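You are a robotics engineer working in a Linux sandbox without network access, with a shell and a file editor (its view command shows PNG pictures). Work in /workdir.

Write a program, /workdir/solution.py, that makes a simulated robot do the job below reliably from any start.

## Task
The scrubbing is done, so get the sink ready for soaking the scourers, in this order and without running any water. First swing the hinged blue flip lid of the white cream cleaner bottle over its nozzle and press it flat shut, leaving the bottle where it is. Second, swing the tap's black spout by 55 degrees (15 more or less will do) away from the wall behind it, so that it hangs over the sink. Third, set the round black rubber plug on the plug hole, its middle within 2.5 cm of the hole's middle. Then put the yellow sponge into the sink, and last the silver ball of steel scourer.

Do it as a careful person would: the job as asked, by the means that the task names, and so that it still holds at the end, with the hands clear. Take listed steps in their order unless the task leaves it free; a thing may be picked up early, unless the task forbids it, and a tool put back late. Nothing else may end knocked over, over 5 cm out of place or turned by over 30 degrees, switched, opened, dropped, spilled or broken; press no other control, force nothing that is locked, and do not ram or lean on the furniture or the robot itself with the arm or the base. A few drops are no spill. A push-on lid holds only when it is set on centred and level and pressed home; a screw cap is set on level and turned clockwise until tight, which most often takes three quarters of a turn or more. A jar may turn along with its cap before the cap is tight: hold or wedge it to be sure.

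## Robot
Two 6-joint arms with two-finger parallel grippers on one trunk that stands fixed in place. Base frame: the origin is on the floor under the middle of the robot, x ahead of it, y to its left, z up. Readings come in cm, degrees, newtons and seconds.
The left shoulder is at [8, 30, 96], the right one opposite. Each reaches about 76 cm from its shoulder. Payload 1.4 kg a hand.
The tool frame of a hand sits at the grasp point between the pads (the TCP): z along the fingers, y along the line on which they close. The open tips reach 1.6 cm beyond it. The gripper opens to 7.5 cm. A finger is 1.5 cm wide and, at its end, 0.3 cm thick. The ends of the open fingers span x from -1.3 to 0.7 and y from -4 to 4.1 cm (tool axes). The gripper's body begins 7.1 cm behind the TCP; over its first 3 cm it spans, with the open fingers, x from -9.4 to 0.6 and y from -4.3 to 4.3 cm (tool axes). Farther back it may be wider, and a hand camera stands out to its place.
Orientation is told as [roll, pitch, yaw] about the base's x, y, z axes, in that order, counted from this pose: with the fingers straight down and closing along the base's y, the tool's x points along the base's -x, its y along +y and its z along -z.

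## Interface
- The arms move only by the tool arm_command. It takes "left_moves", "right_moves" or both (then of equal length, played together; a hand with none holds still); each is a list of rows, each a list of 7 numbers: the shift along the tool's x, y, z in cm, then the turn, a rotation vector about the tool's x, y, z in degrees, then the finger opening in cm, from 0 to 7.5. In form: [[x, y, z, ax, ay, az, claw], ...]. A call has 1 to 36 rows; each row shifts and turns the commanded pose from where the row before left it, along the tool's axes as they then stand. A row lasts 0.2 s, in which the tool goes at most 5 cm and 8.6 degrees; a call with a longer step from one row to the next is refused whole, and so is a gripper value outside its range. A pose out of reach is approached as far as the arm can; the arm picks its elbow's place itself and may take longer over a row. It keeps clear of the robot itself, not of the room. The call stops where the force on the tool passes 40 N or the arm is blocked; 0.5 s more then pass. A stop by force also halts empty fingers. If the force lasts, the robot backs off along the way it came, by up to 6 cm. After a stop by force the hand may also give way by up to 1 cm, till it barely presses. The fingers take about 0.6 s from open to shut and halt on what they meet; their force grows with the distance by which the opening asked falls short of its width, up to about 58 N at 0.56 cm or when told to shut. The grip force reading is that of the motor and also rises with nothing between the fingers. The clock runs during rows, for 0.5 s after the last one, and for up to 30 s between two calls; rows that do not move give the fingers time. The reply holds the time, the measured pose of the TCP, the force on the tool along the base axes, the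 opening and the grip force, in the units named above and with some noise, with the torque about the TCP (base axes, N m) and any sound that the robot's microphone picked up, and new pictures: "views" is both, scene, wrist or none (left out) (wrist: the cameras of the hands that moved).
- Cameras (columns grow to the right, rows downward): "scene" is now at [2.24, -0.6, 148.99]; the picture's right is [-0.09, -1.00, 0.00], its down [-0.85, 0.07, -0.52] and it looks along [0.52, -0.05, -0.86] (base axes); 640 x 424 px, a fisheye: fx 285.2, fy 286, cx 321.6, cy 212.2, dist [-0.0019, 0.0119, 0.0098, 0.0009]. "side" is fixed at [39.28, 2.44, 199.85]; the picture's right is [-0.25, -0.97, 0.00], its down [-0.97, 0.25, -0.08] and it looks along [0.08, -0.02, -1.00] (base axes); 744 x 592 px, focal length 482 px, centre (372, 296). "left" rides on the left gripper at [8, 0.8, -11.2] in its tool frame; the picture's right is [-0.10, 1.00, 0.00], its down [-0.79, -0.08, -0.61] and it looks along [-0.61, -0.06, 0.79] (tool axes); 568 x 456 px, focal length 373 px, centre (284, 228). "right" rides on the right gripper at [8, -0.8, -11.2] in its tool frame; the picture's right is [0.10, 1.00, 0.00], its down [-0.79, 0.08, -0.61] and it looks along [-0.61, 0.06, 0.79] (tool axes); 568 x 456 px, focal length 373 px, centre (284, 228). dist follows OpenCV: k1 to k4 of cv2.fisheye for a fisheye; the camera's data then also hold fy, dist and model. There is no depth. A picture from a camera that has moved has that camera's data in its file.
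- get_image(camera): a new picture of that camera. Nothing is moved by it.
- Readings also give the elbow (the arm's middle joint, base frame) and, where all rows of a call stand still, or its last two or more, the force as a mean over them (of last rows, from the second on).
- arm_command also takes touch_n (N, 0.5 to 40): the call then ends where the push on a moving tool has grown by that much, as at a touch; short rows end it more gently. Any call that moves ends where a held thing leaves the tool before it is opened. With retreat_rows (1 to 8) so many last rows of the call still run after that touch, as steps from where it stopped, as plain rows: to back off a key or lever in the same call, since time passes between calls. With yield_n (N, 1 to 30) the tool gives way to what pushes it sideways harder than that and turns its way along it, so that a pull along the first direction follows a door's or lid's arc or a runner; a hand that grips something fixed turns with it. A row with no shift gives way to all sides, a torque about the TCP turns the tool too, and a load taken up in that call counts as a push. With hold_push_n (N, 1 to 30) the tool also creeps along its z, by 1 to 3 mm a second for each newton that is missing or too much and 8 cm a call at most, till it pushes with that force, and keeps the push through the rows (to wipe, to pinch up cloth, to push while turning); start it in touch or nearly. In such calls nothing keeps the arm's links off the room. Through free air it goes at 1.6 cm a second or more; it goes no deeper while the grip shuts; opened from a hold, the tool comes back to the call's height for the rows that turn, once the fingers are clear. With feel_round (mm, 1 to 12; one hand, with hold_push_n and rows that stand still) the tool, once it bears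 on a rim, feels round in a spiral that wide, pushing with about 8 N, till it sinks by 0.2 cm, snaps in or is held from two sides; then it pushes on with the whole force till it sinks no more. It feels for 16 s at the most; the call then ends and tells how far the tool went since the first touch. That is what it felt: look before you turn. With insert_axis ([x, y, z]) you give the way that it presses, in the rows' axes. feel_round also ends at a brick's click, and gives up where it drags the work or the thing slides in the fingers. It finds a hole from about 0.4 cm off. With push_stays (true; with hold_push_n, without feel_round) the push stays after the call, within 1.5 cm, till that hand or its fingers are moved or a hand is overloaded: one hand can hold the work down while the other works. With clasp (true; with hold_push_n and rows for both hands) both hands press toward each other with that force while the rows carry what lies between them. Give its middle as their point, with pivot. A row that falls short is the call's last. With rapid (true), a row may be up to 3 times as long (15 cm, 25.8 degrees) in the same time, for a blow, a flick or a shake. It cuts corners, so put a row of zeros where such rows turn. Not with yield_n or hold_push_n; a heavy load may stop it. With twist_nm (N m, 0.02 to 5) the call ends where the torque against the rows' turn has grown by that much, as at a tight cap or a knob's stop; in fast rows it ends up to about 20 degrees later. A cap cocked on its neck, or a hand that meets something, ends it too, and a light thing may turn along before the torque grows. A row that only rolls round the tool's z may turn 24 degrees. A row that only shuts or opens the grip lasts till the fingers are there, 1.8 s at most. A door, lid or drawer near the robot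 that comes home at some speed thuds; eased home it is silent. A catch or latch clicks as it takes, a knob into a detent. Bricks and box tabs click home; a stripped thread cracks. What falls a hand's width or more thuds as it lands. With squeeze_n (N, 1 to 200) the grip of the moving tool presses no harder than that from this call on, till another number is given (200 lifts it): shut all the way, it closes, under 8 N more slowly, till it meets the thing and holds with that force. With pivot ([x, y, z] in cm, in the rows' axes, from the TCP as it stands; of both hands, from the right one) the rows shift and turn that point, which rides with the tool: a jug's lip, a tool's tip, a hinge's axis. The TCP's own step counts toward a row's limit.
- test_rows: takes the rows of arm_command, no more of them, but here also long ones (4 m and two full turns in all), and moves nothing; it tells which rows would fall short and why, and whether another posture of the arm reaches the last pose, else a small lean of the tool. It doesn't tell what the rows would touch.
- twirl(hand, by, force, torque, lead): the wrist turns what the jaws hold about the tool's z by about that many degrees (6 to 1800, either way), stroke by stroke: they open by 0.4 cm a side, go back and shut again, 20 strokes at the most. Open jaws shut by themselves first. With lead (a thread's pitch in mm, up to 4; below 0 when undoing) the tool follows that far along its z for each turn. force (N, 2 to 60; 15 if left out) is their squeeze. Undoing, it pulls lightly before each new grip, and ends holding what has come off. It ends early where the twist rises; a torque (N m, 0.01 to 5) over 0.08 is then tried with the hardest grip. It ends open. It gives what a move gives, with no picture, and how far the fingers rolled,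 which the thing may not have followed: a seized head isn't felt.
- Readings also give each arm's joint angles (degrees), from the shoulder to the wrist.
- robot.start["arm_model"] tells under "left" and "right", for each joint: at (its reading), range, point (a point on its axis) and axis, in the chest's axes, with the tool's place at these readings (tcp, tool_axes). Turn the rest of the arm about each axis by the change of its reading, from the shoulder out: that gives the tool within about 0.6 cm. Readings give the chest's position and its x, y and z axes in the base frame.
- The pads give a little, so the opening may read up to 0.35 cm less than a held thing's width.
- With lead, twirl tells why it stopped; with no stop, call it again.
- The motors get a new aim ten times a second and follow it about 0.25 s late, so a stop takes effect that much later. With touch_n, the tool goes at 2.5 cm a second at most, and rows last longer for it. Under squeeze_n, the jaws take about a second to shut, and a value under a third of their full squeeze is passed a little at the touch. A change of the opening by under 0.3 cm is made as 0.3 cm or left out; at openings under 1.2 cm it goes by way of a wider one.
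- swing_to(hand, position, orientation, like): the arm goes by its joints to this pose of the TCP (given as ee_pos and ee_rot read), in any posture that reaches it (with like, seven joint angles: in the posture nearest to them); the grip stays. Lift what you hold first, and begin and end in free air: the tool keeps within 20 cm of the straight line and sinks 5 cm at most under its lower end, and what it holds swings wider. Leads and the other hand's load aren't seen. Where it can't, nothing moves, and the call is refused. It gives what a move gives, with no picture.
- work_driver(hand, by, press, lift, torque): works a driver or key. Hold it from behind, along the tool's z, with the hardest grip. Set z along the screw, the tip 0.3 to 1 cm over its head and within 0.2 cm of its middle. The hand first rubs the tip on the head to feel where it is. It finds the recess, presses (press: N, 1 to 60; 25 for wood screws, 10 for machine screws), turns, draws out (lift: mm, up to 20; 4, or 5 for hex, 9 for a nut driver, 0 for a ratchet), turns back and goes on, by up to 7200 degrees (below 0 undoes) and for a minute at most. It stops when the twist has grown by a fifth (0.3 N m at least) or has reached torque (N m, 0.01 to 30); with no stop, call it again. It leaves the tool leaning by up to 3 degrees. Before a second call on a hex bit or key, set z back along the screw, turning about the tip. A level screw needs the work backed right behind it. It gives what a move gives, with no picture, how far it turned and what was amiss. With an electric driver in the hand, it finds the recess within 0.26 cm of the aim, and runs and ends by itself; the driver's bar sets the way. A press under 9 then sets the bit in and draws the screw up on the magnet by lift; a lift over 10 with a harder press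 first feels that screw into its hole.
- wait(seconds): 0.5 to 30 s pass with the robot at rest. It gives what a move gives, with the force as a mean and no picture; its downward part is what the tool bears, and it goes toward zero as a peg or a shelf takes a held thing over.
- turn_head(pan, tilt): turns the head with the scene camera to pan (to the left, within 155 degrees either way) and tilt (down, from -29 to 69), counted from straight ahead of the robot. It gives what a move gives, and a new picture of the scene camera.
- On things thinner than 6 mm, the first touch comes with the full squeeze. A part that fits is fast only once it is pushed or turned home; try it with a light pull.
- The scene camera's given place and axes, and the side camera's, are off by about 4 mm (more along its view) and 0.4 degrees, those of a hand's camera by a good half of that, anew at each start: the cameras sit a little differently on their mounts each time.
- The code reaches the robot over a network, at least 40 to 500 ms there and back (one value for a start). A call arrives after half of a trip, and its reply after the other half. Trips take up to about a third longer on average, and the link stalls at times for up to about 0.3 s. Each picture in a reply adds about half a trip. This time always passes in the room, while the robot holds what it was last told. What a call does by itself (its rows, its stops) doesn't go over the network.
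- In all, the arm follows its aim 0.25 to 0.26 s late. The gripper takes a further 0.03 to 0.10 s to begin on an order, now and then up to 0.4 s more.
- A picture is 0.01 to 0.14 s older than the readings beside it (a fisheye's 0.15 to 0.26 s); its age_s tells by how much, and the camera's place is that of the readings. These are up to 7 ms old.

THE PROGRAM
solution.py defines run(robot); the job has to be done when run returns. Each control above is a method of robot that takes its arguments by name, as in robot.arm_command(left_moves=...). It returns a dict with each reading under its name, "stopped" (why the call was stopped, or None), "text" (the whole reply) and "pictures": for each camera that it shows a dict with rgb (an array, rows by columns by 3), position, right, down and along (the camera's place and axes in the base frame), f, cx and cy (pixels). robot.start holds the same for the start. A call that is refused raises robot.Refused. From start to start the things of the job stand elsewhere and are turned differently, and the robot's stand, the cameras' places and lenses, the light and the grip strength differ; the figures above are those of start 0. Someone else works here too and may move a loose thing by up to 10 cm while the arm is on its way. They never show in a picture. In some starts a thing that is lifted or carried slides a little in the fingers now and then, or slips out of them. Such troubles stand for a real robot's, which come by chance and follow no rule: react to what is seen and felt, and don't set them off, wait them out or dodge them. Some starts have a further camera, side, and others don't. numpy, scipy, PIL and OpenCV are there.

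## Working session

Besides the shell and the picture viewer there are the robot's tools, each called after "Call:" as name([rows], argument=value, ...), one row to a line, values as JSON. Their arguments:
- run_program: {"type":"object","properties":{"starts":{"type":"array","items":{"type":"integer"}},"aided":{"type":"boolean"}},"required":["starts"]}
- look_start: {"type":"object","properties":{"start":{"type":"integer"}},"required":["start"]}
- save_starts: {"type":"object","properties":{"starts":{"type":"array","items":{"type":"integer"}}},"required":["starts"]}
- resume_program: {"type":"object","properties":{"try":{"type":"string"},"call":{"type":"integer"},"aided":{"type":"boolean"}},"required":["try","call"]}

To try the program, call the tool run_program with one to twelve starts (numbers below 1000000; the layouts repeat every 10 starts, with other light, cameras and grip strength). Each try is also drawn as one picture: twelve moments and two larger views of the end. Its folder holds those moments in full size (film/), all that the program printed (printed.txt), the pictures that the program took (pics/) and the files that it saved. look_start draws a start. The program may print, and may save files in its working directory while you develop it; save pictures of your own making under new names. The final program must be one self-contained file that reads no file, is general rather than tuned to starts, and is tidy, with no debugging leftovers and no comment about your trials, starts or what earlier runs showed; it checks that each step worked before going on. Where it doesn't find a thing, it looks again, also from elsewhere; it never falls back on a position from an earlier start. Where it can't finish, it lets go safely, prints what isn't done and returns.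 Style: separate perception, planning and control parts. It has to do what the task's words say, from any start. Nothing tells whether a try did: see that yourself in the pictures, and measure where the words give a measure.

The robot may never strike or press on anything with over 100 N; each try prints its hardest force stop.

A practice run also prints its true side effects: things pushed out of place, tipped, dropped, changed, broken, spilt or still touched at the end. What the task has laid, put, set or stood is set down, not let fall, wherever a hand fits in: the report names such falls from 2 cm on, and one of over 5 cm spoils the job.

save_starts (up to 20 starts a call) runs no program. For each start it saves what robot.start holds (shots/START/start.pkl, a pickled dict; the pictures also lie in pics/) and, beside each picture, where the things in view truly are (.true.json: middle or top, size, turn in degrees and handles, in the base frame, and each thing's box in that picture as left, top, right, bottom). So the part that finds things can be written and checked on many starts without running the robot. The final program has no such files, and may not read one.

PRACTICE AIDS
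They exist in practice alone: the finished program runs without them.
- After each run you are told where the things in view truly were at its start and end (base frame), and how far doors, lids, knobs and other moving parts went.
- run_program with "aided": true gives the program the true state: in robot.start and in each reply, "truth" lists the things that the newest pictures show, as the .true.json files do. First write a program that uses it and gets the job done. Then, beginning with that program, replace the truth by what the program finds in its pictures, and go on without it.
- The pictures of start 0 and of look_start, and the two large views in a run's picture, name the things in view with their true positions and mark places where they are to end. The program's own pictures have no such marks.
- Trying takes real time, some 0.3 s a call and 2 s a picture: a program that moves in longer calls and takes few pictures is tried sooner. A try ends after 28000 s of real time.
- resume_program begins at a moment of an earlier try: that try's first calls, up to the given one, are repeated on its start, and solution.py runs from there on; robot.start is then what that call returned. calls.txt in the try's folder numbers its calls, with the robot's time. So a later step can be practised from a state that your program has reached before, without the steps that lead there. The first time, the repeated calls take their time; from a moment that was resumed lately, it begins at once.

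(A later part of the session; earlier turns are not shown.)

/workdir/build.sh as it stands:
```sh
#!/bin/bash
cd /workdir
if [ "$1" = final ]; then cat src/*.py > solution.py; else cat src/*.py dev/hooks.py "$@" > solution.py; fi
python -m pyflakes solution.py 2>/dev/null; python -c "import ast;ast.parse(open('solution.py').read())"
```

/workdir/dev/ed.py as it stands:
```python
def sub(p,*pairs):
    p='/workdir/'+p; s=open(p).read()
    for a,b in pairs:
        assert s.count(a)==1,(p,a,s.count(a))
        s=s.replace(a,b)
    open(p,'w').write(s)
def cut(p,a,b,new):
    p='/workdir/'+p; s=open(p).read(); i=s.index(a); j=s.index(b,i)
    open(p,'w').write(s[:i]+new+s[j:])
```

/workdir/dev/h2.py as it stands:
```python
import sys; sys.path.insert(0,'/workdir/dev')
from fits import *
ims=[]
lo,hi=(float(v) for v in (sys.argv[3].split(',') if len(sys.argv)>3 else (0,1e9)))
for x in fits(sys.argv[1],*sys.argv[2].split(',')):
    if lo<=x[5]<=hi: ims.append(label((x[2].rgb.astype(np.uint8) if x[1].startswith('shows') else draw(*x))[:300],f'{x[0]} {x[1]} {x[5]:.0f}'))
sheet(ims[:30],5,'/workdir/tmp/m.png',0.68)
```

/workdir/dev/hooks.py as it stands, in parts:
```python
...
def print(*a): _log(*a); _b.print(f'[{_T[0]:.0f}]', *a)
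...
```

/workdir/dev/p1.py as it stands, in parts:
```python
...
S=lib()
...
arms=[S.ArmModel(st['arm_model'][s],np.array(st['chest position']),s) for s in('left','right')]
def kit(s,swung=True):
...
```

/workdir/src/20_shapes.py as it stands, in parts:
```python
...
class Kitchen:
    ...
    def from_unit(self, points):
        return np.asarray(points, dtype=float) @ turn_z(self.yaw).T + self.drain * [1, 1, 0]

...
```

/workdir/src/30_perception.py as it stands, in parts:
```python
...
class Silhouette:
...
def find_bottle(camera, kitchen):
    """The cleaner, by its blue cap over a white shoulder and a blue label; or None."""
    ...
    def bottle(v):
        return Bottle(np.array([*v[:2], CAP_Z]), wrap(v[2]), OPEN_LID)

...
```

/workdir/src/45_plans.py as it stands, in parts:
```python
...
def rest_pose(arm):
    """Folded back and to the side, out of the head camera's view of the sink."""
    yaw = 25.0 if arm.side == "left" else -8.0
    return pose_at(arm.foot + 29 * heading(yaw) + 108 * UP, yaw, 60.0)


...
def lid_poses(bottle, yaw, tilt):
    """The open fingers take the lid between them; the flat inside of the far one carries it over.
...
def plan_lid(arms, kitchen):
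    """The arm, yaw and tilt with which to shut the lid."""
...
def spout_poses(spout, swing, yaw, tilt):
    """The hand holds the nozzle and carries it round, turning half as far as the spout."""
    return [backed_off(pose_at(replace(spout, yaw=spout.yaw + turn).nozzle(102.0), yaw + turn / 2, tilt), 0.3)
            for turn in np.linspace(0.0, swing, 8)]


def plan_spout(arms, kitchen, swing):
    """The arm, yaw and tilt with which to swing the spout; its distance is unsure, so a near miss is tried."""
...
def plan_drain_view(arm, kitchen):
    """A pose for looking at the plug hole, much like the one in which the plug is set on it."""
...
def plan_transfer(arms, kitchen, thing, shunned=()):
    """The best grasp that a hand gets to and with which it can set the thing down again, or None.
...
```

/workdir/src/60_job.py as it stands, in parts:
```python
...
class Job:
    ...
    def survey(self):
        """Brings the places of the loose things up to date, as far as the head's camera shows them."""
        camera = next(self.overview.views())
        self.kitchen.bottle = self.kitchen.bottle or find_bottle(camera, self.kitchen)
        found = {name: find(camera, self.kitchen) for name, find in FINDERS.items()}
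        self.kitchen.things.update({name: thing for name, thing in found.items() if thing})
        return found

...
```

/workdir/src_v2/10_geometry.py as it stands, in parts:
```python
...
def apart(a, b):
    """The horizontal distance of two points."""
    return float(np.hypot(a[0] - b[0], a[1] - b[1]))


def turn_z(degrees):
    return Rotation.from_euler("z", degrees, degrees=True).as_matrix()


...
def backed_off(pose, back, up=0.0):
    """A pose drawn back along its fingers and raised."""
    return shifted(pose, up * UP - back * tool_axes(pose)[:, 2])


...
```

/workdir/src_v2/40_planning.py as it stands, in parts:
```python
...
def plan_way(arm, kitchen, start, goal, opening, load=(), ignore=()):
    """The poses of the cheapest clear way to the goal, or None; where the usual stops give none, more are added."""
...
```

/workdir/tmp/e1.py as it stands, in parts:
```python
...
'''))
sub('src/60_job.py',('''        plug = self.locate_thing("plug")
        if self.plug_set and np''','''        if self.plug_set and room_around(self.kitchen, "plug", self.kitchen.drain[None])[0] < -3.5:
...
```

```bash
cd /workdir && python - <<'E'
import sys; sys.path.insert(0,'dev')
from ed import *
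sub('src/60_job.py',
 ('''        self.kitchen.bottle = self.kitchen.bottle or find_bottle(camera, self.kitchen)
''','''        bottle = find_bottle(camera, self.kitchen)
        if bottle and not (self.kitchen.bottle and apart(bottle.top, self.kitchen.bottle.top) < 2.5):
            self.kitchen.bottle = bottle
'''))
E
cat > dev/u7.py <<'E'
import sys; sys.path.insert(0,'dev')
from p1 import *
from multiprocessing import Pool
def moved(s,swung,dx,dy,a):
    K=kit(s,swung); R=S.turn_z(a); f=lambda p:(p+[dx,dy,0])@R.T
    K.drain=f(K.drain); K.yaw+=a; K.spout.pivot=f(K.spout.pivot); K.spout.yaw+=a; K.bottle.top=f(K.bottle.top); K.bottle.yaw+=a
    for t in K.things.values(): t.base=f(t.base); t.yaw+=a
    return K
def one(v):
    out=''
    K=moved(4,False,*v); p=S.plan_lid(arms,K); A={a.side:a for a in arms}
    out+=p[0][0] if p and S.plan_way(A[p[0]],K,S.rest_pose(A[p[0]]),S.lid_poses(K.bottle,*p[1:])['view'],7.5) else 'X'
    K.bottle.angle=0; p=S.plan_spout(arms,K,-57.)
    out+=p[0][0] if p and S.plan_way(A[p[0]],K,S.rest_pose(A[p[0]]),S.backed_off(S.spout_poses(K.spout,-57.,*p[1:])[0],7,-2.5),6) else 'X'
    K=moved(4,True,*v); p=S.plan_drain_view(arms[1],K)
    out+='d' if p is not None and S.plan_way(arms[1],K,S.rest_pose(arms[1]),p,7.5) else 'X'
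    for n,spot in (('plug',(0,0,72)),('sponge',(9.5,9,72.3)),('scourer',(0,0,0))):
        g=S.plan_transfer(arms,K,K.things[n]); out+=g.side[0] if g else 'X'; K.things[n].base=K.from_unit(spot)
    return out
DX=(10,5,0,-5); DY=(15,10,5,0,-5,-10,-15)
with Pool(2) as p:
    for a in (-10,0,10):
        R=np.array(p.map(one,[(dx,dy,a) for dx in DX for dy in DY],1)).reshape(len(DX),-1); print('yaw',a,DY)
        for dx,r in zip(DX,R): print('%3d'%dx,*r)
E
time python dev/u7.py; python -m pyflakes --version
```

```text
yaw -10 (15, 10, 5, 0, -5, -10, -15)
 10 lrdllr lrdrlr rrdrrr rrdrrr rrdrrr rrdrrr rrdrrr
  5 lrdrlr rrdrrr rrdrrr rrdrrr rrdrrr rrdrrr rrdrrr
  0 rrdrrr rrdrrr rrdrrr rrdrrr rrdrrr rrdrrr rrdrrr
 -5 rrdrrr rrdrrr rrdrrr rrdrrr rrdrrr rrdrrr rrdrrr
yaw 0 (15, 10, 5, 0, -5, -10, -15)
 10 lXdllr lXdllr lXdllr rXdrlr rXdrrr rXdrrr rXdrrr
  5 lrdllr lrdrlr rrdrrr rrdrrr rrdrrr rrdrrr rrdrrr
  0 lrdllr rrdrrr rrdrrr rrdrrr rrdrrr rrdrrr rrdrrr
 -5 lrdrrr rrdrrr rrdrrr rrdrrr rrdrrr rrdrrr rrdrrr
yaw 10 (15, 10, 5, 0, -5, -10, -15)
 10 lXXlll lXdllr lXdllr lXdllr rXdllr rXXllr rXdlXr
  5 lXXlll lXdllr lXdllr rXdrlr rXdrrr rXdrrr rXdrrr
  0 llXlll lrdllr rrdrrr rrdrrr rrdrrr rrdrrr rrdrrr
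 -5 llXlll rrdrrr rrdrrr rrdrrr rrdrrr rrdrrr rrdrrr
real	8m18.574s
user	15m17.858s
sys	0m59.001s
python3.13: No module named pyflakes
```

```bash
cd /workdir && cat > dev/lint.py <<'E'
import ast,re,collections,glob
src=''.join(open(f).read() for f in sorted(glob.glob('/workdir/src/*.py')))
t=ast.parse(src); loads=collections.Counter()
for n in ast.walk(t):
    if isinstance(n,ast.Name) and isinstance(n.ctx,ast.Load): loads[n.id]+=1
    if isinstance(n,ast.Attribute) and isinstance(n.ctx,ast.Load): loads[n.attr]+=1
for n in ast.walk(t):
    if isinstance(n,(ast.FunctionDef,ast.ClassDef)) and not loads[n.name] and not n.name.startswith('__'): print('unused def',n.name)
    if isinstance(n,ast.alias) and not loads[(n.asname or n.name)]: print('unused import',n.name)
    if isinstance(n,ast.Name) and isinstance(n.ctx,ast.Store) and not loads[n.id] and n.id!='_': print('unused name',n.id,n.lineno)
    if isinstance(n,ast.Attribute) and isinstance(n.ctx,ast.Store) and not loads[n.attr]: print('unused attr',n.attr,n.lineno)
    if isinstance(n,ast.FunctionDef):
        L={m.id for m in ast.walk(n) if isinstance(m,ast.Name) and isinstance(m.ctx,ast.Load)}
        for m in ast.walk(n):
            if isinstance(m,ast.Name) and isinstance(m.ctx,ast.Store) and m.id not in L and m.id!='_': print('unused local',n.name,m.id)
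            if isinstance(m,ast.arg) and m.arg not in L and m.arg not in('self','_'): print('unused arg',n.name,m.arg)
for i,l in enumerate(src.split('\n'),1):
    if len(l)>120: print('long',i,len(l),l.strip()[:60])
    if l!=l.rstrip(): print('trailing',i)
for m in re.finditer(r'\n{4,}',src): print('blank',src[:m.start()].count('\n')+1)
print(src.count('\n'),'lines')
E
python dev/lint.py; ./build.sh
```

```text
unused local fit_fingers pixels
unused def run
unused name SPOUT_ALONG_WALL 172
unused local score pixels
long 679 122 best, score = search(lambda tried: np.array([silhouette.scor
blank 938
1709 lines
```

Call:
run_program(starts=[160,161,162,163,164,165,166,167,168,170])

```text
start 160: the simulator could not run this start; take another

start 161: the program ran to its end; ended at 267 s after 111 calls; force stops 0; side effects: none; picture: runs/028_start161/film.png
truly, at the start (base frame, cm): cream cleaner flip lid middle [44.8, 26.5, 108.2], turned to 120.0 degrees (shut 0.0, open 150.0); tap spout middle [77.8, -12.4, 110.6], turned to 55.0 degrees (shut -100.0, open 60.0); sink plug middle [46.9, 17.3, 87.5], turned -20.0 degrees; plug hole top [56.5, -18.7, 71.8], turned -90.0 degrees; sponge middle [58.3, 13.6, 88.0]; sink top [58.8, -18.8, 72.4], turned -90.0 degrees; steel scourer middle [37.5, 14.5, 87.7]; small burner cap middle [45.5, 49.9, 86.4], turned -90.0 degrees; pan support middle [45.5, 49.9, 86.2], turned -90.0 degrees; oven knob middle [28.7, 42.5, 79.0], turned to 0.0 degrees (shut 0.0, open 240.0); cream cleaner middle [41.5, 26.5, 96.3], turned -90.0 degrees; pan support middle [71.0, 49.9, 86.2], turned -90.0 degrees; belly pot middle [71.0, 49.9, 92.7], turned -138.0 degrees; sponge cloth middle [58.1, 12.6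, 86.5], its own corners [[52.5, 21.7, 86.2], [51.9, 3.8, 86.2], [52.7, 4.0, 86.6], [53.3, 21.8, 86.6]], 53% lying open; pot lid middle [71.0, 49.9, 99.5], turned -90.0 degrees; hand soap bottle middle [79.9, -32.6, 92.1], turned -90.0 degrees
truly, at the end (base frame, cm): cream cleaner flip lid middle [41.5, 26.5, 107.0], turned to -0.0 degrees (shut 0.0, open 150.0); tap spout middle [69.3, -6.5, 110.6], turned to 0.5 degrees (shut -100.0, open 60.0); sink plug middle [55.9, -18.9, 73.7], turned -30.0 degrees; plug hole top [56.5, -18.7, 71.8], turned -90.0 degrees; sponge middle [66.7, -9.1, 74.0]; sink top [58.8, -18.8, 72.4], turned -90.0 degrees; steel scourer middle [62.5, -26.6, 74.1]; cream cleaner middle [41.5, 26.5, 96.3], turned -90.0 degrees; small burner cap middle [45.5, 49.9, 86.4], turned -90.0 degrees; pan support middle [45.5, 49.9, 86.2], turned -90.0 degrees; oven knob middle [28.7, 42.5, 79.0], turned to 0.0 degrees (shut 0.0, open 240.0); back right ring knob middle [28.7, 66.5, 79.0], turned to 0.0 degrees (shut 0.0, open 160.0); pot lid middle [71.0, 49.9, 99.5], turned -90.0 degrees; belly pot middle [71.0, 49.9, 92.7], turned -138.0 degrees; sponge cloth middle [58.3, 12.9, 86.6], its own corners [[53.4, 22.4, 86.2], [51.5, 4.6, 86.2], [52.3, 4.7, 86.6], [54.2, 22.5, 86.6]], 52% lying open
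truly, parts that move: cream cleaner flip lid turns from 0 (shut) to 150 (open) degrees: 120 at the start, -0 to 120 on the way, -0 at the end; tap spout turns from -100 (shut) to 60 (open) degrees: 55 at the start, 0.5 to 55 on the way, 0.5 at the end; oven knob turns from 0 (shut) to 240 (open) degrees: 0 at the start, 0 to 0 on the way, 0 at the end; hand soap pump slides from 0 (shut) to 11 (open) mm: -0 at the start, -0 to -0 on the way, -0 at the end; right sink cupboard door turns from 0 (shut) to 88 (open) degrees: 0 at the start, 0 to 0 on the way, 0 at the end; back right ring knob turns from 0 (shut) to 160 (open) degrees: 0 at the start, 0 to 0 on the way, 0 at the end; front right ring knob turns from 0 (shut) to 160 (open) degrees: 0 at the start, 0 to 0 on the way, 0 at the end; tap heat knob turns from 0 (shut) to 95 (open) degrees: -0 at the start, -0 to -0 on the way, -0 at the end
[262] All done.

start 162: the program ran to its end; ended at 387 s after 162 calls; force stops 0; side effects: none; picture: runs/028_start162/film.png
truly, at the start (base frame, cm): cream cleaner flip lid middle [49.8, 21.5, 108.2], turned to 120.0 degrees (shut 0.0, open 150.0); tap spout middle [82.8, -17.4, 110.6], turned to 55.0 degrees (shut -100.0, open 60.0); sink plug middle [44.0, 1.4, 87.5], turned -80.0 degrees; plug hole top [61.5, -23.7, 71.8], turned -90.0 degrees; sponge middle [63.3, 8.6, 88.0]; sink top [63.8, -23.8, 72.4], turned -90.0 degrees; steel scourer middle [42.5, 9.5, 87.7]; oven knob middle [33.7, 37.5, 79.0], turned to 0.0 degrees (shut 0.0, open 240.0); cream cleaner middle [46.5, 21.5, 96.3], turned -90.0 degrees; pan support middle [50.5, 44.9, 86.2], turned -90.0 degrees; back right ring knob middle [33.7, 61.5, 79.0], turned to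 0.0 degrees (shut 0.0, open 160.0); sponge cloth middle [63.1, 7.6, 86.5], its own corners [[57.5, 16.7, 86.2], [56.9, -1.2, 86.2], [57.7, -1.0, 86.6], [58.3, 16.8, 86.6]], 53% lying open; front right ring knob middle [33.7, 69.0, 79.0], turned to 0.0 degrees (shut 0.0, open 160.0); right sink cupboard door middle [37.3, -29.8, 46.4], turned to 0.0 degrees (shut 0.0, open 88.0)
truly, at the end (base frame, cm): cream cleaner flip lid middle [46.5, 21.5, 107.0], turned to -0.0 degrees (shut 0.0, open 150.0); tap spout middle [74.3, -11.4, 110.6], turned to 0.1 degrees (shut -100.0, open 60.0); sink plug middle [60.5, -23.6, 73.9], turned -96.0 degrees; plug hole top [61.5, -23.7, 71.8], turned -90.0 degrees; sponge middle [70.5, -13.7, 74.1]; sink top [63.8, -23.8, 72.4], turned -90.0 degrees; steel scourer middle [68.0, -31.1, 74.1]; cream cleaner middle [46.5, 21.5, 96.3], turned -90.0 degrees; small burner cap middle [50.5, 44.9, 86.4], turned -90.0 degrees; pan support middle [50.5, 44.9, 86.2], turned -90.0 degrees; oven knob middle [33.7, 37.5, 79.0], turned to 0.0 degrees (shut 0.0, open 240.0); back right ring knob middle [33.7, 61.5, 79.0], turned to 0.0 degrees (shut 0.0, open 160.0); front right ring knob middle [33.7, 69.0, 79.0], turned to 0.0 degrees (shut 0.0, open 160.0); pan support middle [50.5, 75.9, 86.2], turned -90.0 degrees
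truly, parts that move: cream cleaner flip lid turns from 0 (shut) to 150 (open) degrees: 120 at the start, -0 to 120 on the way, -0 at the end; tap spout turns from -100 (shut) to 60 (open) degrees: 55 at the start, -0 to 55 on the way, 0.1 at the end; oven knob turns from 0 (shut) to 240 (open) degrees: 0 at the start, 0 to 0 on the way, 0 at the end; back right ring knob turns from 0 (shut) to 160 (open) degrees: 0 at the start, 0 to 0 on the way, 0 at the end; front right ring knob turns from 0 (shut) to 160 (open) degrees: 0 at the start, 0 to 0 on the way, 0 at the end; right sink cupboard door turns from 0 (shut) to 88 (open) degrees: 0 at the start, 0 to 0 on the way, 0 at the end; tap heat knob turns from 0 (shut) to 95 (open) degrees: -0 at the start, -0 to -0 on the way, -0 at the end; tap lever turns from 0 (shut) to 30 (open) degrees: 0 at the start, 0 to 0 on the way, 0 at the end
[151] Starting the step anew: the plug lies 2.5 cm beside the hole
[200] Starting the step anew: the plug lies 1.8 cm beside the hole
[225] Starting the step anew: the plug is no longer where it was
[382] All done.

start 163: the program ran to its end; ended at 274 s after 112 calls; force stops 0; side effects: none; picture: runs/028_start163/film.png
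truly, at the start (base frame, cm): cream cleaner flip lid middle [49.8, 16.5, 108.2], turned to 120.0 degrees (shut 0.0, open 150.0); tap spout middle [82.8, -22.4, 110.6], turned to 55.0 degrees (shut -100.0, open 60.0); sink plug middle [47.3, -2.0, 87.5], turned 106.0 degrees; plug hole top [61.5, -28.8, 71.8], turned -90.0 degrees; sponge middle [63.3, 3.6, 88.0]; sink top [63.8, -28.8, 72.4], turned -90.0 degrees; steel scourer middle [42.5, 4.5, 87.7]; oven knob middle [33.7, 32.5, 79.0], turned to 0.0 degrees (shut 0.0, open 240.0); pan support middle [50.5, 39.9, 86.2], turned -90.0 degrees; cream cleaner middle [46.5, 16.5, 96.3], turned -90.0 degrees; sponge cloth middle [63.1, 2.6, 86.5], its own corners [[57.5, 11.7, 86.2], [56.9, -6.2, 86.2], [57.7, -6.0, 86.6], [58.3, 11.8, 86.6]], 53% lying open; pan support middle [76.0, 39.9, 86.2], turned -90.0 degrees; belly pot middle [76.0, 39.9, 92.7], turned -138.0 degrees; pot lid middle [76.0, 39.9, 99.5], turned -90.0 degrees; right sink cupboard door middle [37.3, -34.8, 46.4], turned to 0.0 degrees (shut 0.0, open 88.0); tap lever middle [79.9, -15.3, 96.1], turned to 0.0 degrees (shut 0.0, open 30.0)
truly, at the end (base frame, cm): cream cleaner flip lid middle [46.5, 16.5, 107.0], turned to -0.0 degrees (shut 0.0, open 150.0); tap spout middle [74.4, -16.7, 110.6], turned to 1.7 degrees (shut -100.0, open 60.0); sink plug middle [61.3, -29.0, 73.6], turned 101.0 degrees; plug hole top [61.5, -28.8, 71.8], turned -90.0 degrees; sponge middle [72.2, -20.3, 73.9]; sink top [63.8, -28.8, 72.4], turned -90.0 degrees; steel scourer middle [68.9, -37.6, 74.1]; small burner cap middle [50.5, 39.9, 86.4], turned -90.0 degrees; pan support middle [50.5, 39.9, 86.2], turned -90.0 degrees; oven knob middle [33.7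, 32.5, 79.0], turned to 0.0 degrees (shut 0.0, open 240.0); back right ring knob middle [33.7, 56.5, 79.0], turned to 0.0 degrees (shut 0.0, open 160.0); cream cleaner middle [46.5, 16.5, 96.3], turned -90.0 degrees; front right ring knob middle [33.7, 64.0, 79.0], turned to 0.0 degrees (shut 0.0, open 160.0); large burner cap middle [50.5, 70.9, 86.4], turned -90.0 degrees; pan support middle [50.5, 70.9, 86.2], turned -90.0 degrees; front left ring knob middle [33.7, 71.5, 79.0], turned to 0.0 degrees (shut 0.0, open 160.0)
truly, parts that move: cream cleaner flip lid turns from 0 (shut) to 150 (open) degrees: 120 at the start, -0 to 120 on the way, -0 at the end; tap spout turns from -100 (shut) to 60 (open) degrees: 55 at the start, 1.7 to 55 on the way, 1.7 at the end; oven knob turns from 0 (shut) to 240 (open) degrees: 0 at the start, 0 to 0 on the way, 0 at the end; right sink cupboard door turns from 0 (shut) to 88 (open) degrees: 0 at the start, 0 to 0 on the way, 0 at the end; tap lever turns from 0 (shut) to 30 (open) degrees: 0 at the start, 0 to 0 on the way, 0 at the end; tap heat knob turns from 0 (shut) to 95 (open) degrees: -0 at the start, -0 to -0 on the way, -0 at the end; back right ring knob turns from 0 (shut) to 160 (open) degrees: 0 at the start, 0 to 0 on the way, 0 at the end; front right ring knob turns from 0 (shut) to 160 (open) degrees: 0 at the start, 0 to 0 on the way, 0 at the end
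[268] All done.

start 164: the program ran to its end; ended at 301 s after 112 calls; force stops 0; side effects: none; picture: runs/028_start164/film.png
truly, at the start (base frame, cm): cream cleaner flip lid middle [44.8, 21.5, 108.2], turned to 120.0 degrees (shut 0.0, open 150.0); tap spout middle [77.8, -17.4, 110.6], turned to 55.0 degrees (shut -100.0, open 60.0); sink plug middle [48.1, 9.7, 87.5], turned 92.0 degrees; plug hole top [56.5, -23.7, 71.8], turned -90.0 degrees; sponge middle [58.3, 8.6, 88.0]; sink top [58.8, -23.8, 72.4], turned -90.0 degrees; steel scourer middle [37.5, 9.5, 87.7]; cream cleaner middle [41.5, 21.5, 96.3], turned -90.0 degrees; small burner cap middle [45.5, 44.9, 86.4], turned -90.0 degrees; pan support middle [45.5, 44.9, 86.2], turned -90.0 degrees; sponge cloth middle [58.1, 7.6, 86.5], its own corners [[52.5, 16.7, 86.2], [51.9, -1.2, 86.2], [52.7, -1.0, 86.6], [53.3, 16.8, 86.6]], 53% lying open; oven knob middle [28.7, 37.5, 79.0], turned to 0.0 degrees (shut 0.0, open 240.0); pan support middle [71.0, 44.9, 86.2], turned -90.0 degrees; belly pot middle [71.0, 44.9, 92.7], turned -138.0 degrees; pot lid middle [71.0, 44.9, 99.5], turned -90.0 degrees; back right ring knob middle [28.7, 61.5, 79.0], turned to 0.0 degrees (shut 0.0, open 160.0)
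truly, at the end (base frame, cm): cream cleaner flip lid middle [41.5, 21.5, 107.0], turned to -0.0 degrees (shut 0.0, open 150.0); tap spout middle [69.5, -11.7, 110.6], turned to 1.9 degrees (shut -100.0, open 60.0); sink plug middle [56.3, -23.8, 73.3], turned 103.0 degrees; plug hole top [56.5, -23.7, 71.8], turned -90.0 degrees; sponge middle [66.7, -14.5, 74.0]; sink top [58.8, -23.8, 72.4], turned -90.0 degrees; steel scourer middle [63.5, -31.8, 74.1]; small burner cap middle [45.5, 44.9, 86.4], turned -90.0 degrees; pan support middle [45.5, 44.9, 86.2], turned -90.0 degrees; cream cleaner middle [41.5, 21.5, 96.3], turned -90.0 degrees; oven knob middle [28.7, 37.5, 79.0], turned to 0.0 degrees (shut 0.0, open 240.0); front right ring knob middle [28.7, 69.0, 79.0], turned to 0.0 degrees (shut 0.0, open 160.0); pot lid middle [71.0, 44.9, 99.5], turned -90.0 degrees; belly pot middle [71.0, 44.9, 92.7], turned -138.0 degrees; pan support middle [45.5, 75.9, 86.2], turned -90.0 degrees; pan support middle [71.0, 44.9, 86.2], turned -90.0 degrees
truly, parts that move: cream cleaner flip lid turns from 0 (shut) to 150 (open) degrees: 120 at the start, -0 to 120 on the way, -0 at the end; tap spout turns from -100 (shut) to 60 (open) degrees: 55 at the start, 1.8 to 55 on the way, 1.9 at the end; oven knob turns from 0 (shut) to 240 (open) degrees: 0 at the start, 0 to 0 on the way, 0 at the end; back right ring knob turns from 0 (shut) to 160 (open) degrees: 0 at the start, 0 to 0 on the way, 0 at the end; front right ring knob turns from 0 (shut) to 160 (open) degrees: 0 at the start, 0 to 0 on the way, 0 at the end; tap lever turns from 0 (shut) to 30 (open) degrees: 0 at the start, 0 to 0 on the way, 0 at the end; tap heat knob turns from 0 (shut) to 95 (open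) degrees: -0 at the start, -0 to -0 on the way, -0 at the end; hand soap pump slides from 0 (shut) to 11 (open) mm: -0 at the start, -0 to -0 on the way, -0 at the end
[294] All done.

start 165: the program ran to its end; ended at 311 s after 111 calls; force stops 0; side effects: none; picture: runs/028_start165/film.png
truly, at the start (base frame, cm): cream cleaner flip lid middle [49.8, 16.5, 108.2], turned to 120.0 degrees (shut 0.0, open 150.0); tap spout middle [82.8, -22.4, 110.6], turned to 55.0 degrees (shut -100.0, open 60.0); sink plug middle [52.0, 0.7, 87.5], turned -143.0 degrees; plug hole top [61.5, -28.8, 71.8], turned -90.0 degrees; sponge middle [63.3, 3.6, 88.0]; sink top [63.8, -28.8, 72.4], turned -90.0 degrees; steel scourer middle [42.5, 4.5, 87.7]; oven knob middle [33.7, 32.5, 79.0], turned to 0.0 degrees (shut 0.0, open 240.0); small burner cap middle [50.5, 39.9, 86.4], turned -90.0 degrees; pan support middle [50.5, 39.9, 86.2], turned -90.0 degrees; cream cleaner middle [46.5, 16.5, 96.3], turned -90.0 degrees; sponge cloth middle [63.1, 2.6, 86.5], its own corners [[57.5, 11.7, 86.2], [56.9, -6.2, 86.2], [57.7, -6.0, 86.6], [58.3, 11.8, 86.6]], 53% lying open; pan support middle [76.0, 39.9, 86.2], turned -90.0 degrees; belly pot middle [76.0, 39.9, 92.7], turned -138.0 degrees; pot lid middle [76.0, 39.9, 99.5], turned -90.0 degrees; right sink cupboard door middle [37.3, -34.8, 46.4], turned to 0.0 degrees (shut 0.0, open 88.0)
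truly, at the end (base frame, cm): cream cleaner flip lid middle [46.5, 16.5, 107.0], turned to -0.0 degrees (shut 0.0, open 150.0); tap spout middle [74.6, -16.9, 110.6], turned to 2.8 degrees (shut -100.0, open 60.0); sink plug middle [61.2, -29.1, 73.7], turned -131.0 degrees; plug hole top [61.5, -28.8, 71.8], turned -90.0 degrees; sponge middle [71.2, -22.6, 73.5]; sink top [63.8, -28.8, 72.4], turned -90.0 degrees; steel scourer middle [68.4, -37.5, 74.1]; small burner cap middle [50.5, 39.9, 86.4], turned -90.0 degrees; pan support middle [50.5, 39.9, 86.2], turned -90.0 degrees; oven knob middle [33.7, 32.5, 79.0], turned to 0.0 degrees (shut 0.0, open 240.0); cream cleaner middle [46.5, 16.5, 96.3], turned -90.0 degrees; back right ring knob middle [33.7, 56.5, 79.0], turned to 0.0 degrees (shut 0.0, open 160.0); front right ring knob middle [33.7, 64.0, 79.0], turned to 0.0 degrees (shut 0.0, open 160.0); large burner cap middle [50.5, 70.9, 86.4], turned -90.0 degrees; pan support middle [50.5, 70.9, 86.2], turned -90.0 degrees; front left ring knob middle [33.7, 71.5, 79.0], turned to 0.0 degrees (shut 0.0, open 160.0)
truly, parts that move: cream cleaner flip lid turns from 0 (shut) to 150 (open) degrees: 120 at the start, -0 to 120 on the way, -0 at the end; tap spout turns from -100 (shut) to 60 (open) degrees: 55 at the start, 2.8 to 55 on the way, 2.8 at the end; oven knob turns from 0 (shut) to 240 (open) degrees: 0 at the start, 0 to 0 on the way, 0 at the end; right sink cupboard door turns from 0 (shut) to 88 (open) degrees: 0 at the start, 0 to 0 on the way, 0 at the end; tap lever turns from 0 (shut) to 30 (open) degrees: 0 at the start, 0 to 0 on the way, 0 at the end; tap heat knob turns from 0 (shut) to 95 (open) degrees: -0 at the start, -0 to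 -0 on the way, -0 at the end; back right ring knob turns from 0 (shut) to 160 (open) degrees: 0 at the start, 0 to 0 on the way, 0 at the end; front right ring knob turns from 0 (shut) to 160 (open) degrees: 0 at the start, 0 to 0 on the way, 0 at the end
[303] All done.

start 166: the program ran to its end; ended at 273 s after 111 calls; force stops 0; side effects: none; picture: runs/028_start166/film.png
truly, at the start (base frame, cm): cream cleaner flip lid middle [45.2, 25.9, 108.2], turned to 120.0 degrees (shut 0.0, open 150.0); tap spout middle [77.8, -12.4, 110.6], turned to 55.0 degrees (shut -100.0, open 60.0); sink plug middle [47.2, 17.8, 87.5], turned -99.0 degrees; plug hole top [56.5, -18.7, 71.8], turned -90.0 degrees; sponge middle [58.3, 13.6, 88.0]; sink top [58.8, -18.8, 72.4], turned -90.0 degrees; steel scourer middle [37.5, 14.5, 87.7]; small burner cap middle [45.5, 49.9, 86.4], turned -90.0 degrees; pan support middle [45.5, 49.9, 86.2], turned -90.0 degrees; oven knob middle [28.7, 42.5, 79.0], turned to 0.0 degrees (shut 0.0, open 240.0); cream cleaner middle [42.0, 26.7, 96.3], turned -104.0 degrees; pan support middle [71.0, 49.9, 86.2], turned -90.0 degrees; belly pot middle [71.0, 49.9, 92.7], turned -138.0 degrees; sponge cloth middle [58.1, 12.6, 86.5], its own corners [[52.5, 21.7, 86.2], [51.9, 3.8, 86.2], [52.7, 4.0, 86.6], [53.3, 21.8, 86.6]], 53% lying open; pot lid middle [71.0, 49.9, 99.5], turned -90.0 degrees; front right ring knob middle [28.7, 74.0, 79.0], turned to 0.0 degrees (shut 0.0, open 160.0)
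truly, at the end (base frame, cm): cream cleaner flip lid middle [42.0, 26.7, 107.0], turned to -0.0 degrees (shut 0.0, open 150.0); tap spout middle [69.5, -6.8, 110.6], turned to 2.7 degrees (shut -100.0, open 60.0); sink plug middle [55.8, -18.9, 73.7], turned -118.0 degrees; plug hole top [56.5, -18.7, 71.8], turned -90.0 degrees; sponge middle [66.2, -9.6, 73.9]; sink top [58.8, -18.8, 72.4], turned -90.0 degrees; steel scourer middle [63.1, -26.9, 74.1]; cream cleaner middle [42.0, 26.7, 96.3], turned -104.0 degrees; small burner cap middle [45.5, 49.9, 86.4], turned -90.0 degrees; pan support middle [45.5, 49.9, 86.2], turned -90.0 degrees; oven knob middle [28.7, 42.5, 79.0], turned to 0.0 degrees (shut 0.0, open 240.0); back right ring knob middle [28.7, 66.5, 79.0], turned to 0.0 degrees (shut 0.0, open 160.0); pot lid middle [71.0, 49.9, 99.5], turned -90.0 degrees; belly pot middle [71.0, 49.9, 92.7], turned -138.0 degrees; front right ring knob middle [28.7, 74.0, 79.0], turned to 0.0 degrees (shut 0.0, open 160.0)
truly, parts that move: cream cleaner flip lid turns from 0 (shut) to 150 (open) degrees: 120 at the start, -0 to 120 on the way, -0 at the end; tap spout turns from -100 (shut) to 60 (open) degrees: 55 at the start, 2.6 to 55 on the way, 2.7 at the end; oven knob turns from 0 (shut) to 240 (open) degrees: 0 at the start, 0 to 0 on the way, 0 at the end; front right ring knob turns from 0 (shut) to 160 (open) degrees: 0 at the start, 0 to 0 on the way, 0 at the end; hand soap pump slides from 0 (shut) to 11 (open) mm: -0 at the start, -0 to -0 on the way, -0 at the end; back right ring knob turns from 0 (shut) to 160 (open) degrees: 0 at the start, 0 to 0 on the way, 0 at the end; tap heat knob turns from 0 (shut) to 95 (open) degrees: -0 at the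 start, -0 to -0 on the way, -0 at the end; tap lever turns from 0 (shut) to 30 (open) degrees: 0 at the start, 0 to 0 on the way, 0 at the end
[267] All done.

start 167: the program ran to its end; ended at 297 s after 112 calls; force stops 0; side effects: none; picture: runs/028_start167/film.png
truly, at the start (base frame, cm): cream cleaner flip lid middle [44.8, 21.5, 108.2], turned to 120.0 degrees (shut 0.0, open 150.0); tap spout middle [77.8, -17.4, 110.6], turned to 55.0 degrees (shut -100.0, open 60.0); sink plug middle [39.7, 1.8, 87.5], turned 8.0 degrees; plug hole top [56.5, -23.7, 71.8], turned -90.0 degrees; sponge middle [58.3, 8.6, 88.0]; sink top [58.8, -23.8, 72.4], turned -90.0 degrees; steel scourer middle [37.5, 9.5, 87.7]; cream cleaner middle [41.5, 21.5, 96.3], turned -90.0 degrees; small burner cap middle [45.5, 44.9, 86.4], turned -90.0 degrees; pan support middle [45.5, 44.9, 86.2], turned -90.0 degrees; sponge cloth middle [58.1, 7.6, 86.5], its own corners [[52.5, 16.7, 86.2], [51.9, -1.2, 86.2], [52.7, -1.0, 86.6], [53.3, 16.8, 86.6]], 53% lying open; oven knob middle [28.7, 37.5, 79.0], turned to 0.0 degrees (shut 0.0, open 240.0); belly pot middle [71.0, 44.9, 92.7], turned -138.0 degrees; pan support middle [71.0, 44.9, 86.2], turned -90.0 degrees; back right ring knob middle [28.7, 61.5, 79.0], turned to 0.0 degrees (shut 0.0, open 160.0); cutlery holder middle [84.1, 10.4, 92.7], turned -93.0 degrees
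truly, at the end (base frame, cm): cream cleaner flip lid middle [41.5, 21.5, 107.0], turned to -0.0 degrees (shut 0.0, open 150.0); tap spout middle [69.4, -11.7, 110.6], turned to 1.5 degrees (shut -100.0, open 60.0); sink plug middle [56.4, -23.8, 73.3], turned -18.0 degrees; plug hole top [56.5, -23.7, 71.8], turned -90.0 degrees; sponge middle [66.7, -14.4, 74.0]; sink top [58.8, -23.8, 72.4], turned -90.0 degrees; steel scourer middle [63.2, -31.5, 74.1]; small burner cap middle [45.5, 44.9, 86.4], turned -90.0 degrees; cream cleaner middle [41.5, 21.5, 96.3], turned -90.0 degrees; pan support middle [45.5, 44.9, 86.2], turned -90.0 degrees; oven knob middle [28.7, 37.5, 79.0], turned to 0.0 degrees (shut 0.0, open 240.0); front right ring knob middle [28.7, 69.0, 79.0], turned to 0.0 degrees (shut 0.0, open 160.0); pot lid middle [71.0, 44.9, 99.5], turned -90.0 degrees; pan support middle [45.5, 75.9, 86.2], turned -90.0 degrees; belly pot middle [71.0, 44.9, 92.7], turned -138.0 degrees
truly, parts that move: cream cleaner flip lid turns from 0 (shut) to 150 (open) degrees: 120 at the start, -0 to 120 on the way, -0 at the end; tap spout turns from -100 (shut) to 60 (open) degrees: 55 at the start, 1.5 to 55 on the way, 1.5 at the end; oven knob turns from 0 (shut) to 240 (open) degrees: 0 at the start, 0 to 0 on the way, 0 at the end; back right ring knob turns from 0 (shut) to 160 (open) degrees: 0 at the start, 0 to 0 on the way, 0 at the end; front right ring knob turns from 0 (shut) to 160 (open) degrees: 0 at the start, 0 to 0 on the way, 0 at the end; tap lever turns from 0 (shut) to 30 (open) degrees: 0 at the start, 0 to 0 on the way, 0 at the end; tap heat knob turns from 0 (shut) to 95 (open) degrees: -0 at the start, -0 to -0 on the way, -0 at the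 end; hand soap pump slides from 0 (shut) to 11 (open) mm: -0 at the start, -0 to -0 on the way, -0 at the end
[290] All done.

start 168: the program ran to its end; ended at 265 s after 111 calls; force stops 0; side effects: none; picture: runs/028_start168/film.png
truly, at the start (base frame, cm): cream cleaner flip lid middle [49.8, 16.5, 108.2], turned to 120.0 degrees (shut 0.0, open 150.0); tap spout middle [82.8, -22.4, 110.6], turned to 55.0 degrees (shut -100.0, open 60.0); sink plug middle [50.9, 0.4, 87.5], turned -23.0 degrees; plug hole top [61.5, -28.8, 71.8], turned -90.0 degrees; sponge middle [63.3, 3.6, 88.0]; sink top [63.8, -28.8, 72.4], turned -90.0 degrees; steel scourer middle [42.5, 4.5, 87.7]; oven knob middle [33.7, 32.5, 79.0], turned to 0.0 degrees (shut 0.0, open 240.0); cream cleaner middle [46.5, 16.5, 96.3], turned -90.0 degrees; small burner cap middle [50.5, 39.9, 86.4], turned -90.0 degrees; pan support middle [50.5, 39.9, 86.2], turned -90.0 degrees; back right ring knob middle [33.7, 56.5, 79.0], turned to 0.0 degrees (shut 0.0, open 160.0); front right ring knob middle [33.7, 64.0, 79.0], turned to 0.0 degrees (shut 0.0, open 160.0); sponge cloth middle [63.1, 2.6, 86.5], its own corners [[57.5, 11.7, 86.2], [56.9, -6.2, 86.2], [57.7, -6.0, 86.6], [58.3, 11.8, 86.6]], 53% lying open; right sink cupboard door middle [37.3, -34.8, 46.4], turned to 0.0 degrees (shut 0.0, open 88.0); tap lever middle [79.9, -15.3, 96.1], turned to 0.0 degrees (shut 0.0, open 30.0)
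truly, at the end (base frame, cm): cream cleaner flip lid middle [46.5, 16.5, 107.0], turned to -0.0 degrees (shut 0.0, open 150.0); tap spout middle [74.8, -17.3, 110.6], turned to 5.1 degrees (shut -100.0, open 60.0); sink plug middle [61.0, -29.0, 73.7], turned 8.0 degrees; plug hole top [61.5, -28.8, 71.8], turned -90.0 degrees; sponge middle [70.8, -21.9, 73.6]; sink top [63.8, -28.8, 72.4], turned -90.0 degrees; steel scourer middle [68.2, -37.0, 74.1]; small burner cap middle [50.5, 39.9, 86.4], turned -90.0 degrees; pan support middle [50.5, 39.9, 86.2], turned -90.0 degrees; oven knob middle [33.7, 32.5, 79.0], turned to 0.0 degrees (shut 0.0, open 240.0); cream cleaner middle [46.5, 16.5, 96.3], turned -90.0 degrees; back right ring knob middle [33.7, 56.5, 79.0], turned to 0.0 degrees (shut 0.0, open 160.0); front right ring knob middle [33.7, 64.0, 79.0], turned to 0.0 degrees (shut 0.0, open 160.0); large burner cap middle [50.5, 70.9, 86.4], turned -90.0 degrees; pan support middle [50.5, 70.9, 86.2], turned -90.0 degrees; front left ring knob middle [33.7, 71.5, 79.0], turned to 0.0 degrees (shut 0.0, open 160.0)
truly, parts that move: cream cleaner flip lid turns from 0 (shut) to 150 (open) degrees: 120 at the start, -0 to 120 on the way, -0 at the end; tap spout turns from -100 (shut) to 60 (open) degrees: 55 at the start, 5.1 to 55 on the way, 5.1 at the end; oven knob turns from 0 (shut) to 240 (open) degrees: 0 at the start, 0 to 0 on the way, 0 at the end; back right ring knob turns from 0 (shut) to 160 (open) degrees: 0 at the start, 0 to 0 on the way, 0 at the end; front right ring knob turns from 0 (shut) to 160 (open) degrees: 0 at the start, 0 to 0 on the way, 0 at the end; right sink cupboard door turns from 0 (shut) to 88 (open) degrees: 0 at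 the start, 0 to 0 on the way, 0 at the end; tap lever turns from 0 (shut) to 30 (open) degrees: 0 at the start, 0 to 0 on the way, 0 at the end; front left ring knob turns from 0 (shut) to 160 (open) degrees: 0 at the start, 0 to 0 on the way, 0 at the end
[260] All done.

start 170: the program ran to its end; ended at 275 s after 113 calls; force stops 0; side effects: none; picture: runs/028_start170/film.png
truly, at the start (base frame, cm): cream cleaner flip lid middle [44.8, 21.5, 108.2], turned to 120.0 degrees (shut 0.0, open 150.0); tap spout middle [77.8, -17.4, 110.6], turned to 55.0 degrees (shut -100.0, open 60.0); sink plug middle [40.7, 0.8, 87.5], turned -100.0 degrees; plug hole top [56.5, -23.7, 71.8], turned -90.0 degrees; sponge middle [58.3, 8.6, 88.0]; sink top [58.8, -23.8, 72.4], turned -90.0 degrees; steel scourer middle [37.5, 9.5, 87.7]; cream cleaner middle [41.5, 21.5, 96.3], turned -90.0 degrees; small burner cap middle [45.5, 44.9, 86.4], turned -90.0 degrees; pan support middle [45.5, 44.9, 86.2], turned -90.0 degrees; oven knob middle [28.7, 37.5, 79.0], turned to 0.0 degrees (shut 0.0, open 240.0); sponge cloth middle [58.1, 7.6, 86.5], its own corners [[52.5, 16.7, 86.2], [51.9, -1.2, 86.2], [52.7, -1.0, 86.6], [53.3, 16.8, 86.6]], 53% lying open; pan support middle [71.0, 44.9, 86.2], turned -90.0 degrees; belly pot middle [71.0, 44.9, 92.7], turned -138.0 degrees; pot lid middle [71.0, 44.9, 99.5], turned -90.0 degrees; back right ring knob middle [28.7, 61.5, 79.0], turned to 0.0 degrees (shut 0.0, open 160.0)
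truly, at the end (base frame, cm): cream cleaner flip lid middle [41.5, 21.5, 107.0], turned to -0.0 degrees (shut 0.0, open 150.0); tap spout middle [69.4, -11.6, 110.6], turned to 1.1 degrees (shut -100.0, open 60.0); sink plug middle [56.4, -23.8, 73.3], turned -96.0 degrees; plug hole top [56.5, -23.7, 71.8], turned -90.0 degrees; sponge middle [65.8, -14.0, 74.0]; sink top [58.8, -23.8, 72.4], turned -90.0 degrees; steel scourer middle [62.8, -31.7, 74.1]; small burner cap middle [45.5, 44.9, 86.4], turned -90.0 degrees; pan support middle [45.5, 44.9, 86.2], turned -90.0 degrees; cream cleaner middle [41.5, 21.5, 96.3], turned -90.0 degrees; oven knob middle [28.7, 37.5, 79.0], turned to 0.0 degrees (shut 0.0, open 240.0); back right ring knob middle [28.7, 61.5, 79.0], turned to 0.0 degrees (shut 0.0, open 160.0); front right ring knob middle [28.7, 69.0, 79.0], turned to 0.0 degrees (shut 0.0, open 160.0); pot lid middle [71.0, 44.9, 99.5], turned -90.0 degrees; large burner cap middle [45.5, 75.9, 86.4], turned -90.0 degrees; belly pot middle [71.0, 44.9, 92.7], turned -138.0 degrees
truly, parts that move: cream cleaner flip lid turns from 0 (shut) to 150 (open) degrees: 120 at the start, -0 to 120 on the way, -0 at the end; tap spout turns from -100 (shut) to 60 (open) degrees: 55 at the start, 1.1 to 55 on the way, 1.1 at the end; oven knob turns from 0 (shut) to 240 (open) degrees: 0 at the start, 0 to 0 on the way, 0 at the end; back right ring knob turns from 0 (shut) to 160 (open) degrees: 0 at the start, 0 to 0 on the way, 0 at the end; front right ring knob turns from 0 (shut) to 160 (open) degrees: 0 at the start, 0 to 0 on the way, 0 at the end; tap lever turns from 0 (shut) to 30 (open) degrees: 0 at the start, 0 to 0 on the way, 0 at the end; tap heat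 knob turns from 0 (shut) to 95 (open) degrees: -0 at the start, -0 to -0 on the way, -0 at the end; hand soap pump slides from 0 (shut) to 11 (open) mm: -0 at the start, -0 to -0 on the way, -0 at the end
[268] All done.
```

```bash
cd /workdir && awk '/fit_drain/{n++} n>=1' runs/028_start162/log.txt | awk '/fit_sponge/{exit} {print}' | grep -v "find_s\|find_b\| \[ 34\." | sed 's/ grip.*F / F/' | cut -c1-130 | head -64; python dev/h2.py '028_start162' fit_plug,fit_drain 90,290
```

```text
  [103] fit_drain -> [ 61.43 -23.43  71.71] q=[3.57, 1.6]
  [108] find_plug -> [45.58  1.21 86.  ] yaw 0 q=[]
  [108] plan_place -> (array([ 62.93, -24.07,  71.9 ]), 35.95972057145172, 35) q=[]
  [108] plan_transfer -> Grasp(side='right', yaw=38.2841873238791, tilt=33) q=[]
[119] right [42.19 -0.69 94.02 38.41 32.4 ] short [ 0.59 -0.31  0.41] gap 5.0 F[-1.5, -1.4, -0.3]  
  [119] fit_plug -> [44.09  1.63 85.64] yaw 0 q=[0.73, 0.58]
[122] right [41.06  0.09 88.6  39.23 32.6 ] short [ 0.6  -0.38  0.34] gap 5.0 F[-0.3, 0.8, 1.5]  
  [122] fit_plug -> [44.38  1.49 85.81] yaw 0 q=[0.76, 0.56]
[124] right [43.52  1.47 88.49 38.62 32.7 ] short [ 0.62 -0.17 -0.08] gap 5.0 F[-5.7, -4.4, 0.6]  
  [124] fit_plug -> [45.24  1.77 85.82] yaw 0 q=[0.76, 0.59]
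[127] right [43.97  1.57 88.65 38.47 33.2 ] short [ 0.17 -0.27 -0.24] gap 1.78 F[-0.5, -1.7, 2.5]  
[128] right [43.97  1.57 88.65 38.47 33.2 ] short [ 0.17 -0.27 -0.24] gap 1.78 F[-1.0, -1.1, 2.8]  
[131] right [42.99  0.81 91.78 38.51 31.9 ] short [ 0.52 -0.    0.63] gap 1.78 F[0.4, -0.9, -2.5]  
  [131] plan_place -> (array([ 62.93, -24.07,  71.9 ]), 35.95972057145172, 35) q=[]
[138] right [ 60.39 -22.71  77.96  36.42  34.21] short [ 0.64 -0.62  0.59] gap 1.78 F[3.3, -0.7, -0.4]  
[139] right [ 60.34 -22.67  75.39  36.51  34.41] short [ 0.69 -0.66  0.66] gap 1.78 F[-0.2, -0.6, 1.5]  
[141] right [ 60.29 -22.8   74.95  36.41  34.41] short [ 0.74 -0.53  0.25] gap 1.78 F[-3.5, 0.4, 3.3]  
[142] right [ 60.29 -22.77  74.91  36.41  34.51] short [ 0.74 -0.56 -0.56] gap 1.78 F[-7.3, -0.2, 7.6]  
[144] right [ 61.01 -23.25  74.99  35.84  35.  ] short [ 0.02 -0.08 -0.64] gap 4.98 F[-3.6, 0.0, 5.2]  
[146] right [ 57.95 -25.02  79.71  35.88  34.4 ] short [ 0.3  -0.33  0.36] gap 4.98 F[5.1, 1.7, -2.5]  
[149] right [ 57.91 -24.94  79.64  36.04  34.3 ] short [ 0.34 -0.41  0.43] gap 7.48 F[-0.4, -0.5, 0.3]  
[151] right [ 60.03 -25.33  79.64  36.5   29.9 ] short [ 0.48 -0.5   0.26] gap 7.48 F[-12.7, 0.8, 0.4]  
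  [151] fit_plug -> [ 60.83 -21.29  72.42] yaw 0 q=[0.67, 0.55]
Starting the step anew: the plug lies 2.5 cm beside the hole
  [159] find_plug -> [ 62.47 -22.56  72.3 ] yaw 0 q=[]
  [159] plan_place -> (array([ 62.93, -24.07,  71.9 ]), 35.95972057145172, 35) q=[]
  [159] plan_transfer -> Grasp(side='right', yaw=52.520536230235734, tilt=33) q=[]
[168] right [ 59.98 -25.2   80.58  52.45  32.8 ] short [ 0.32 -0.19  0.15] gap 4.98 F[2.0, 0.2, 1.7]  
  [168] fit_plug -> [ 60.78 -21.4   72.47] yaw 0 q=[0.64, 0.48]
[172] right [ 58.56 -23.28  75.35  53.23  32.9 ] short [ 0.34 -0.58  0.42] gap 4.98 F[4.4, -0.1, 1.6]  
  [172] fit_plug -> [ 60.86 -21.63  72.62] yaw 0 q=[0.57, 0.42]
[176] right [ 60.19 -21.44  74.99  53.33  33.1 ] short [ 0.48 -0.42  0.23] gap 4.98 F[-7.5, -0.4, 0.6]  
  [176] fit_plug -> [ 61.34 -20.7   71.75] yaw 0 q=[0.36, 0.23]
[180] right [ 60.51 -21.34  75.13  53.31  33.1 ] short [ 0.16 -0.52  0.09] gap 1.78 F[1.2, -1.5, 1.3]  
[181] right [ 60.52 -21.34  75.13  53.31  33.1 ] short [ 0.15 -0.52  0.09] gap 1.78 F[0.9, -0.8, 2.7]  
[183] right [ 59.41 -22.29  78.15  52.49  32.01] short [ 0.78 -0.21  1.07] gap 1.78 F[5.5, 0.6, -2.4]  
  [183] plan_place -> (array([ 62.93, -24.07,  71.9 ]), 35.95972057145172, 35) q=[]
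[186] right [ 60.49 -22.61  77.29  36.85  33.9 ] short [ 0.71 -0.45  0.93] gap 1.78 F[-1.9, 0.1, -2.2]  
[188] right [ 60.55 -22.58  75.17  36.89  34.2 ] short [ 0.65 -0.48  0.55] gap 1.78 F[-3.3, -0.8, 2.5]  
[190] right [ 60.56 -22.49  75.06  36.89  34.2 ] short [ 0.64 -0.57 -0.19] gap 1.76 F[-3.7, -0.8, 4.0]  
[191] right [ 60.65 -22.49  74.96  36.8   34.5 ] short [ 0.55 -0.57 -0.94] gap 1.76 F[-3.6, -0.5, 7.3]  
[193] right [ 61.28 -22.85  74.95  36.41  35.6 ] short [-0.08 -0.21 -0.93] gap 4.96 F[-3.5, -0.9, 5.8]  
[196] right [ 58.12 -24.74  79.03  36.02  34.11] short [ 0.29 -0.34  0.7 ] gap 4.96 F[-0.6, 1.2, -2.6]  
[197] right [ 58.19 -24.76  79.24  36.06  34.31] short [ 0.22 -0.32  0.49] gap 7.48 F[3.2, 0.2, -1.9]  
[200] right [ 60.39 -25.39  79.67  36.45  29.81] short [ 0.12 -0.44  0.23] gap 7.48 F[6.1, 0.3, 0.4]  
  [200] fit_plug -> [ 60.04 -22.45  72.59] yaw 0 q=[0.63, 0.52]
Starting the step anew: the plug lies 1.8 cm beside the hole
  [207] find_plug -> [ 61.85 -23.14  72.3 ] yaw 0 q=[]
  [207] plan_place -> (array([ 62.93, -24.07,  71.9 ]), 35.95972057145172, 35) q=[]
  [207] plan_transfer -> Grasp(side='right', yaw=37.00965376166886, tilt=33) q=[]
[217] right [ 58.63 -24.73  80.44  37.31  32.8 ] short [ 0.38 -0.56  0.29] gap 4.96 F[-0.5, -1.2, 1.7]  
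  [217] fit_plug -> [ 60.   -22.19  72.42] yaw 0 q=[0.63, 0.47]
[221] right [ 57.17 -23.66  75.39  38.12  32.9 ] short [ 0.35 -0.4   0.33] gap 4.96 F[0.3, -0.9, 3.1]  
  [221] fit_plug -> [ 60.34 -22.3   72.28] yaw 0 q=[0.37, 0.18]
[225] right [ 59.76 -22.06  74.72  37.73  32.8 ] short [ 0.34 -0.42  0.16] gap 4.96 F[-10.7, -1.3, 1.8]  
  [225] fit_plug -> [ 61.96 -20.2   71.11] yaw 0 q=[0.34, 0.16]
Starting the step anew: the plug is no longer where it was
  [232] find_plug -> [ 61.85 -23.14  72.3 ] yaw 0 q=[]
  [232] plan_place -> (array([ 62.93, -24.07,  71.9 ]), 35.95972057145172, 35) q=[]
  [232] plan_transfer -> Grasp(side='right', yaw=67.00965376166886, tilt=36) q=[]
[240] right [ 59.84 -26.44  80.28  67.11  35.5 ] short [ 0.52 -0.23  0.27] gap 4.96 F[-9.9, 0.8, 0.4]  
  [240] fit_plug -> [ 60.02 -22.14  72.66] yaw 0 q=[0.6, 0.41]
[244] right [ 58.47 -24.48  75.6   67.84  36.1 ] short [ 0.34 -0.52  0.36] gap 4.96 F[1.8, 0.3, -0.4]  
  [244] fit_plug -> [ 60.18 -22.18  72.7 ] yaw 0 q=[0.57, 0.43]
```

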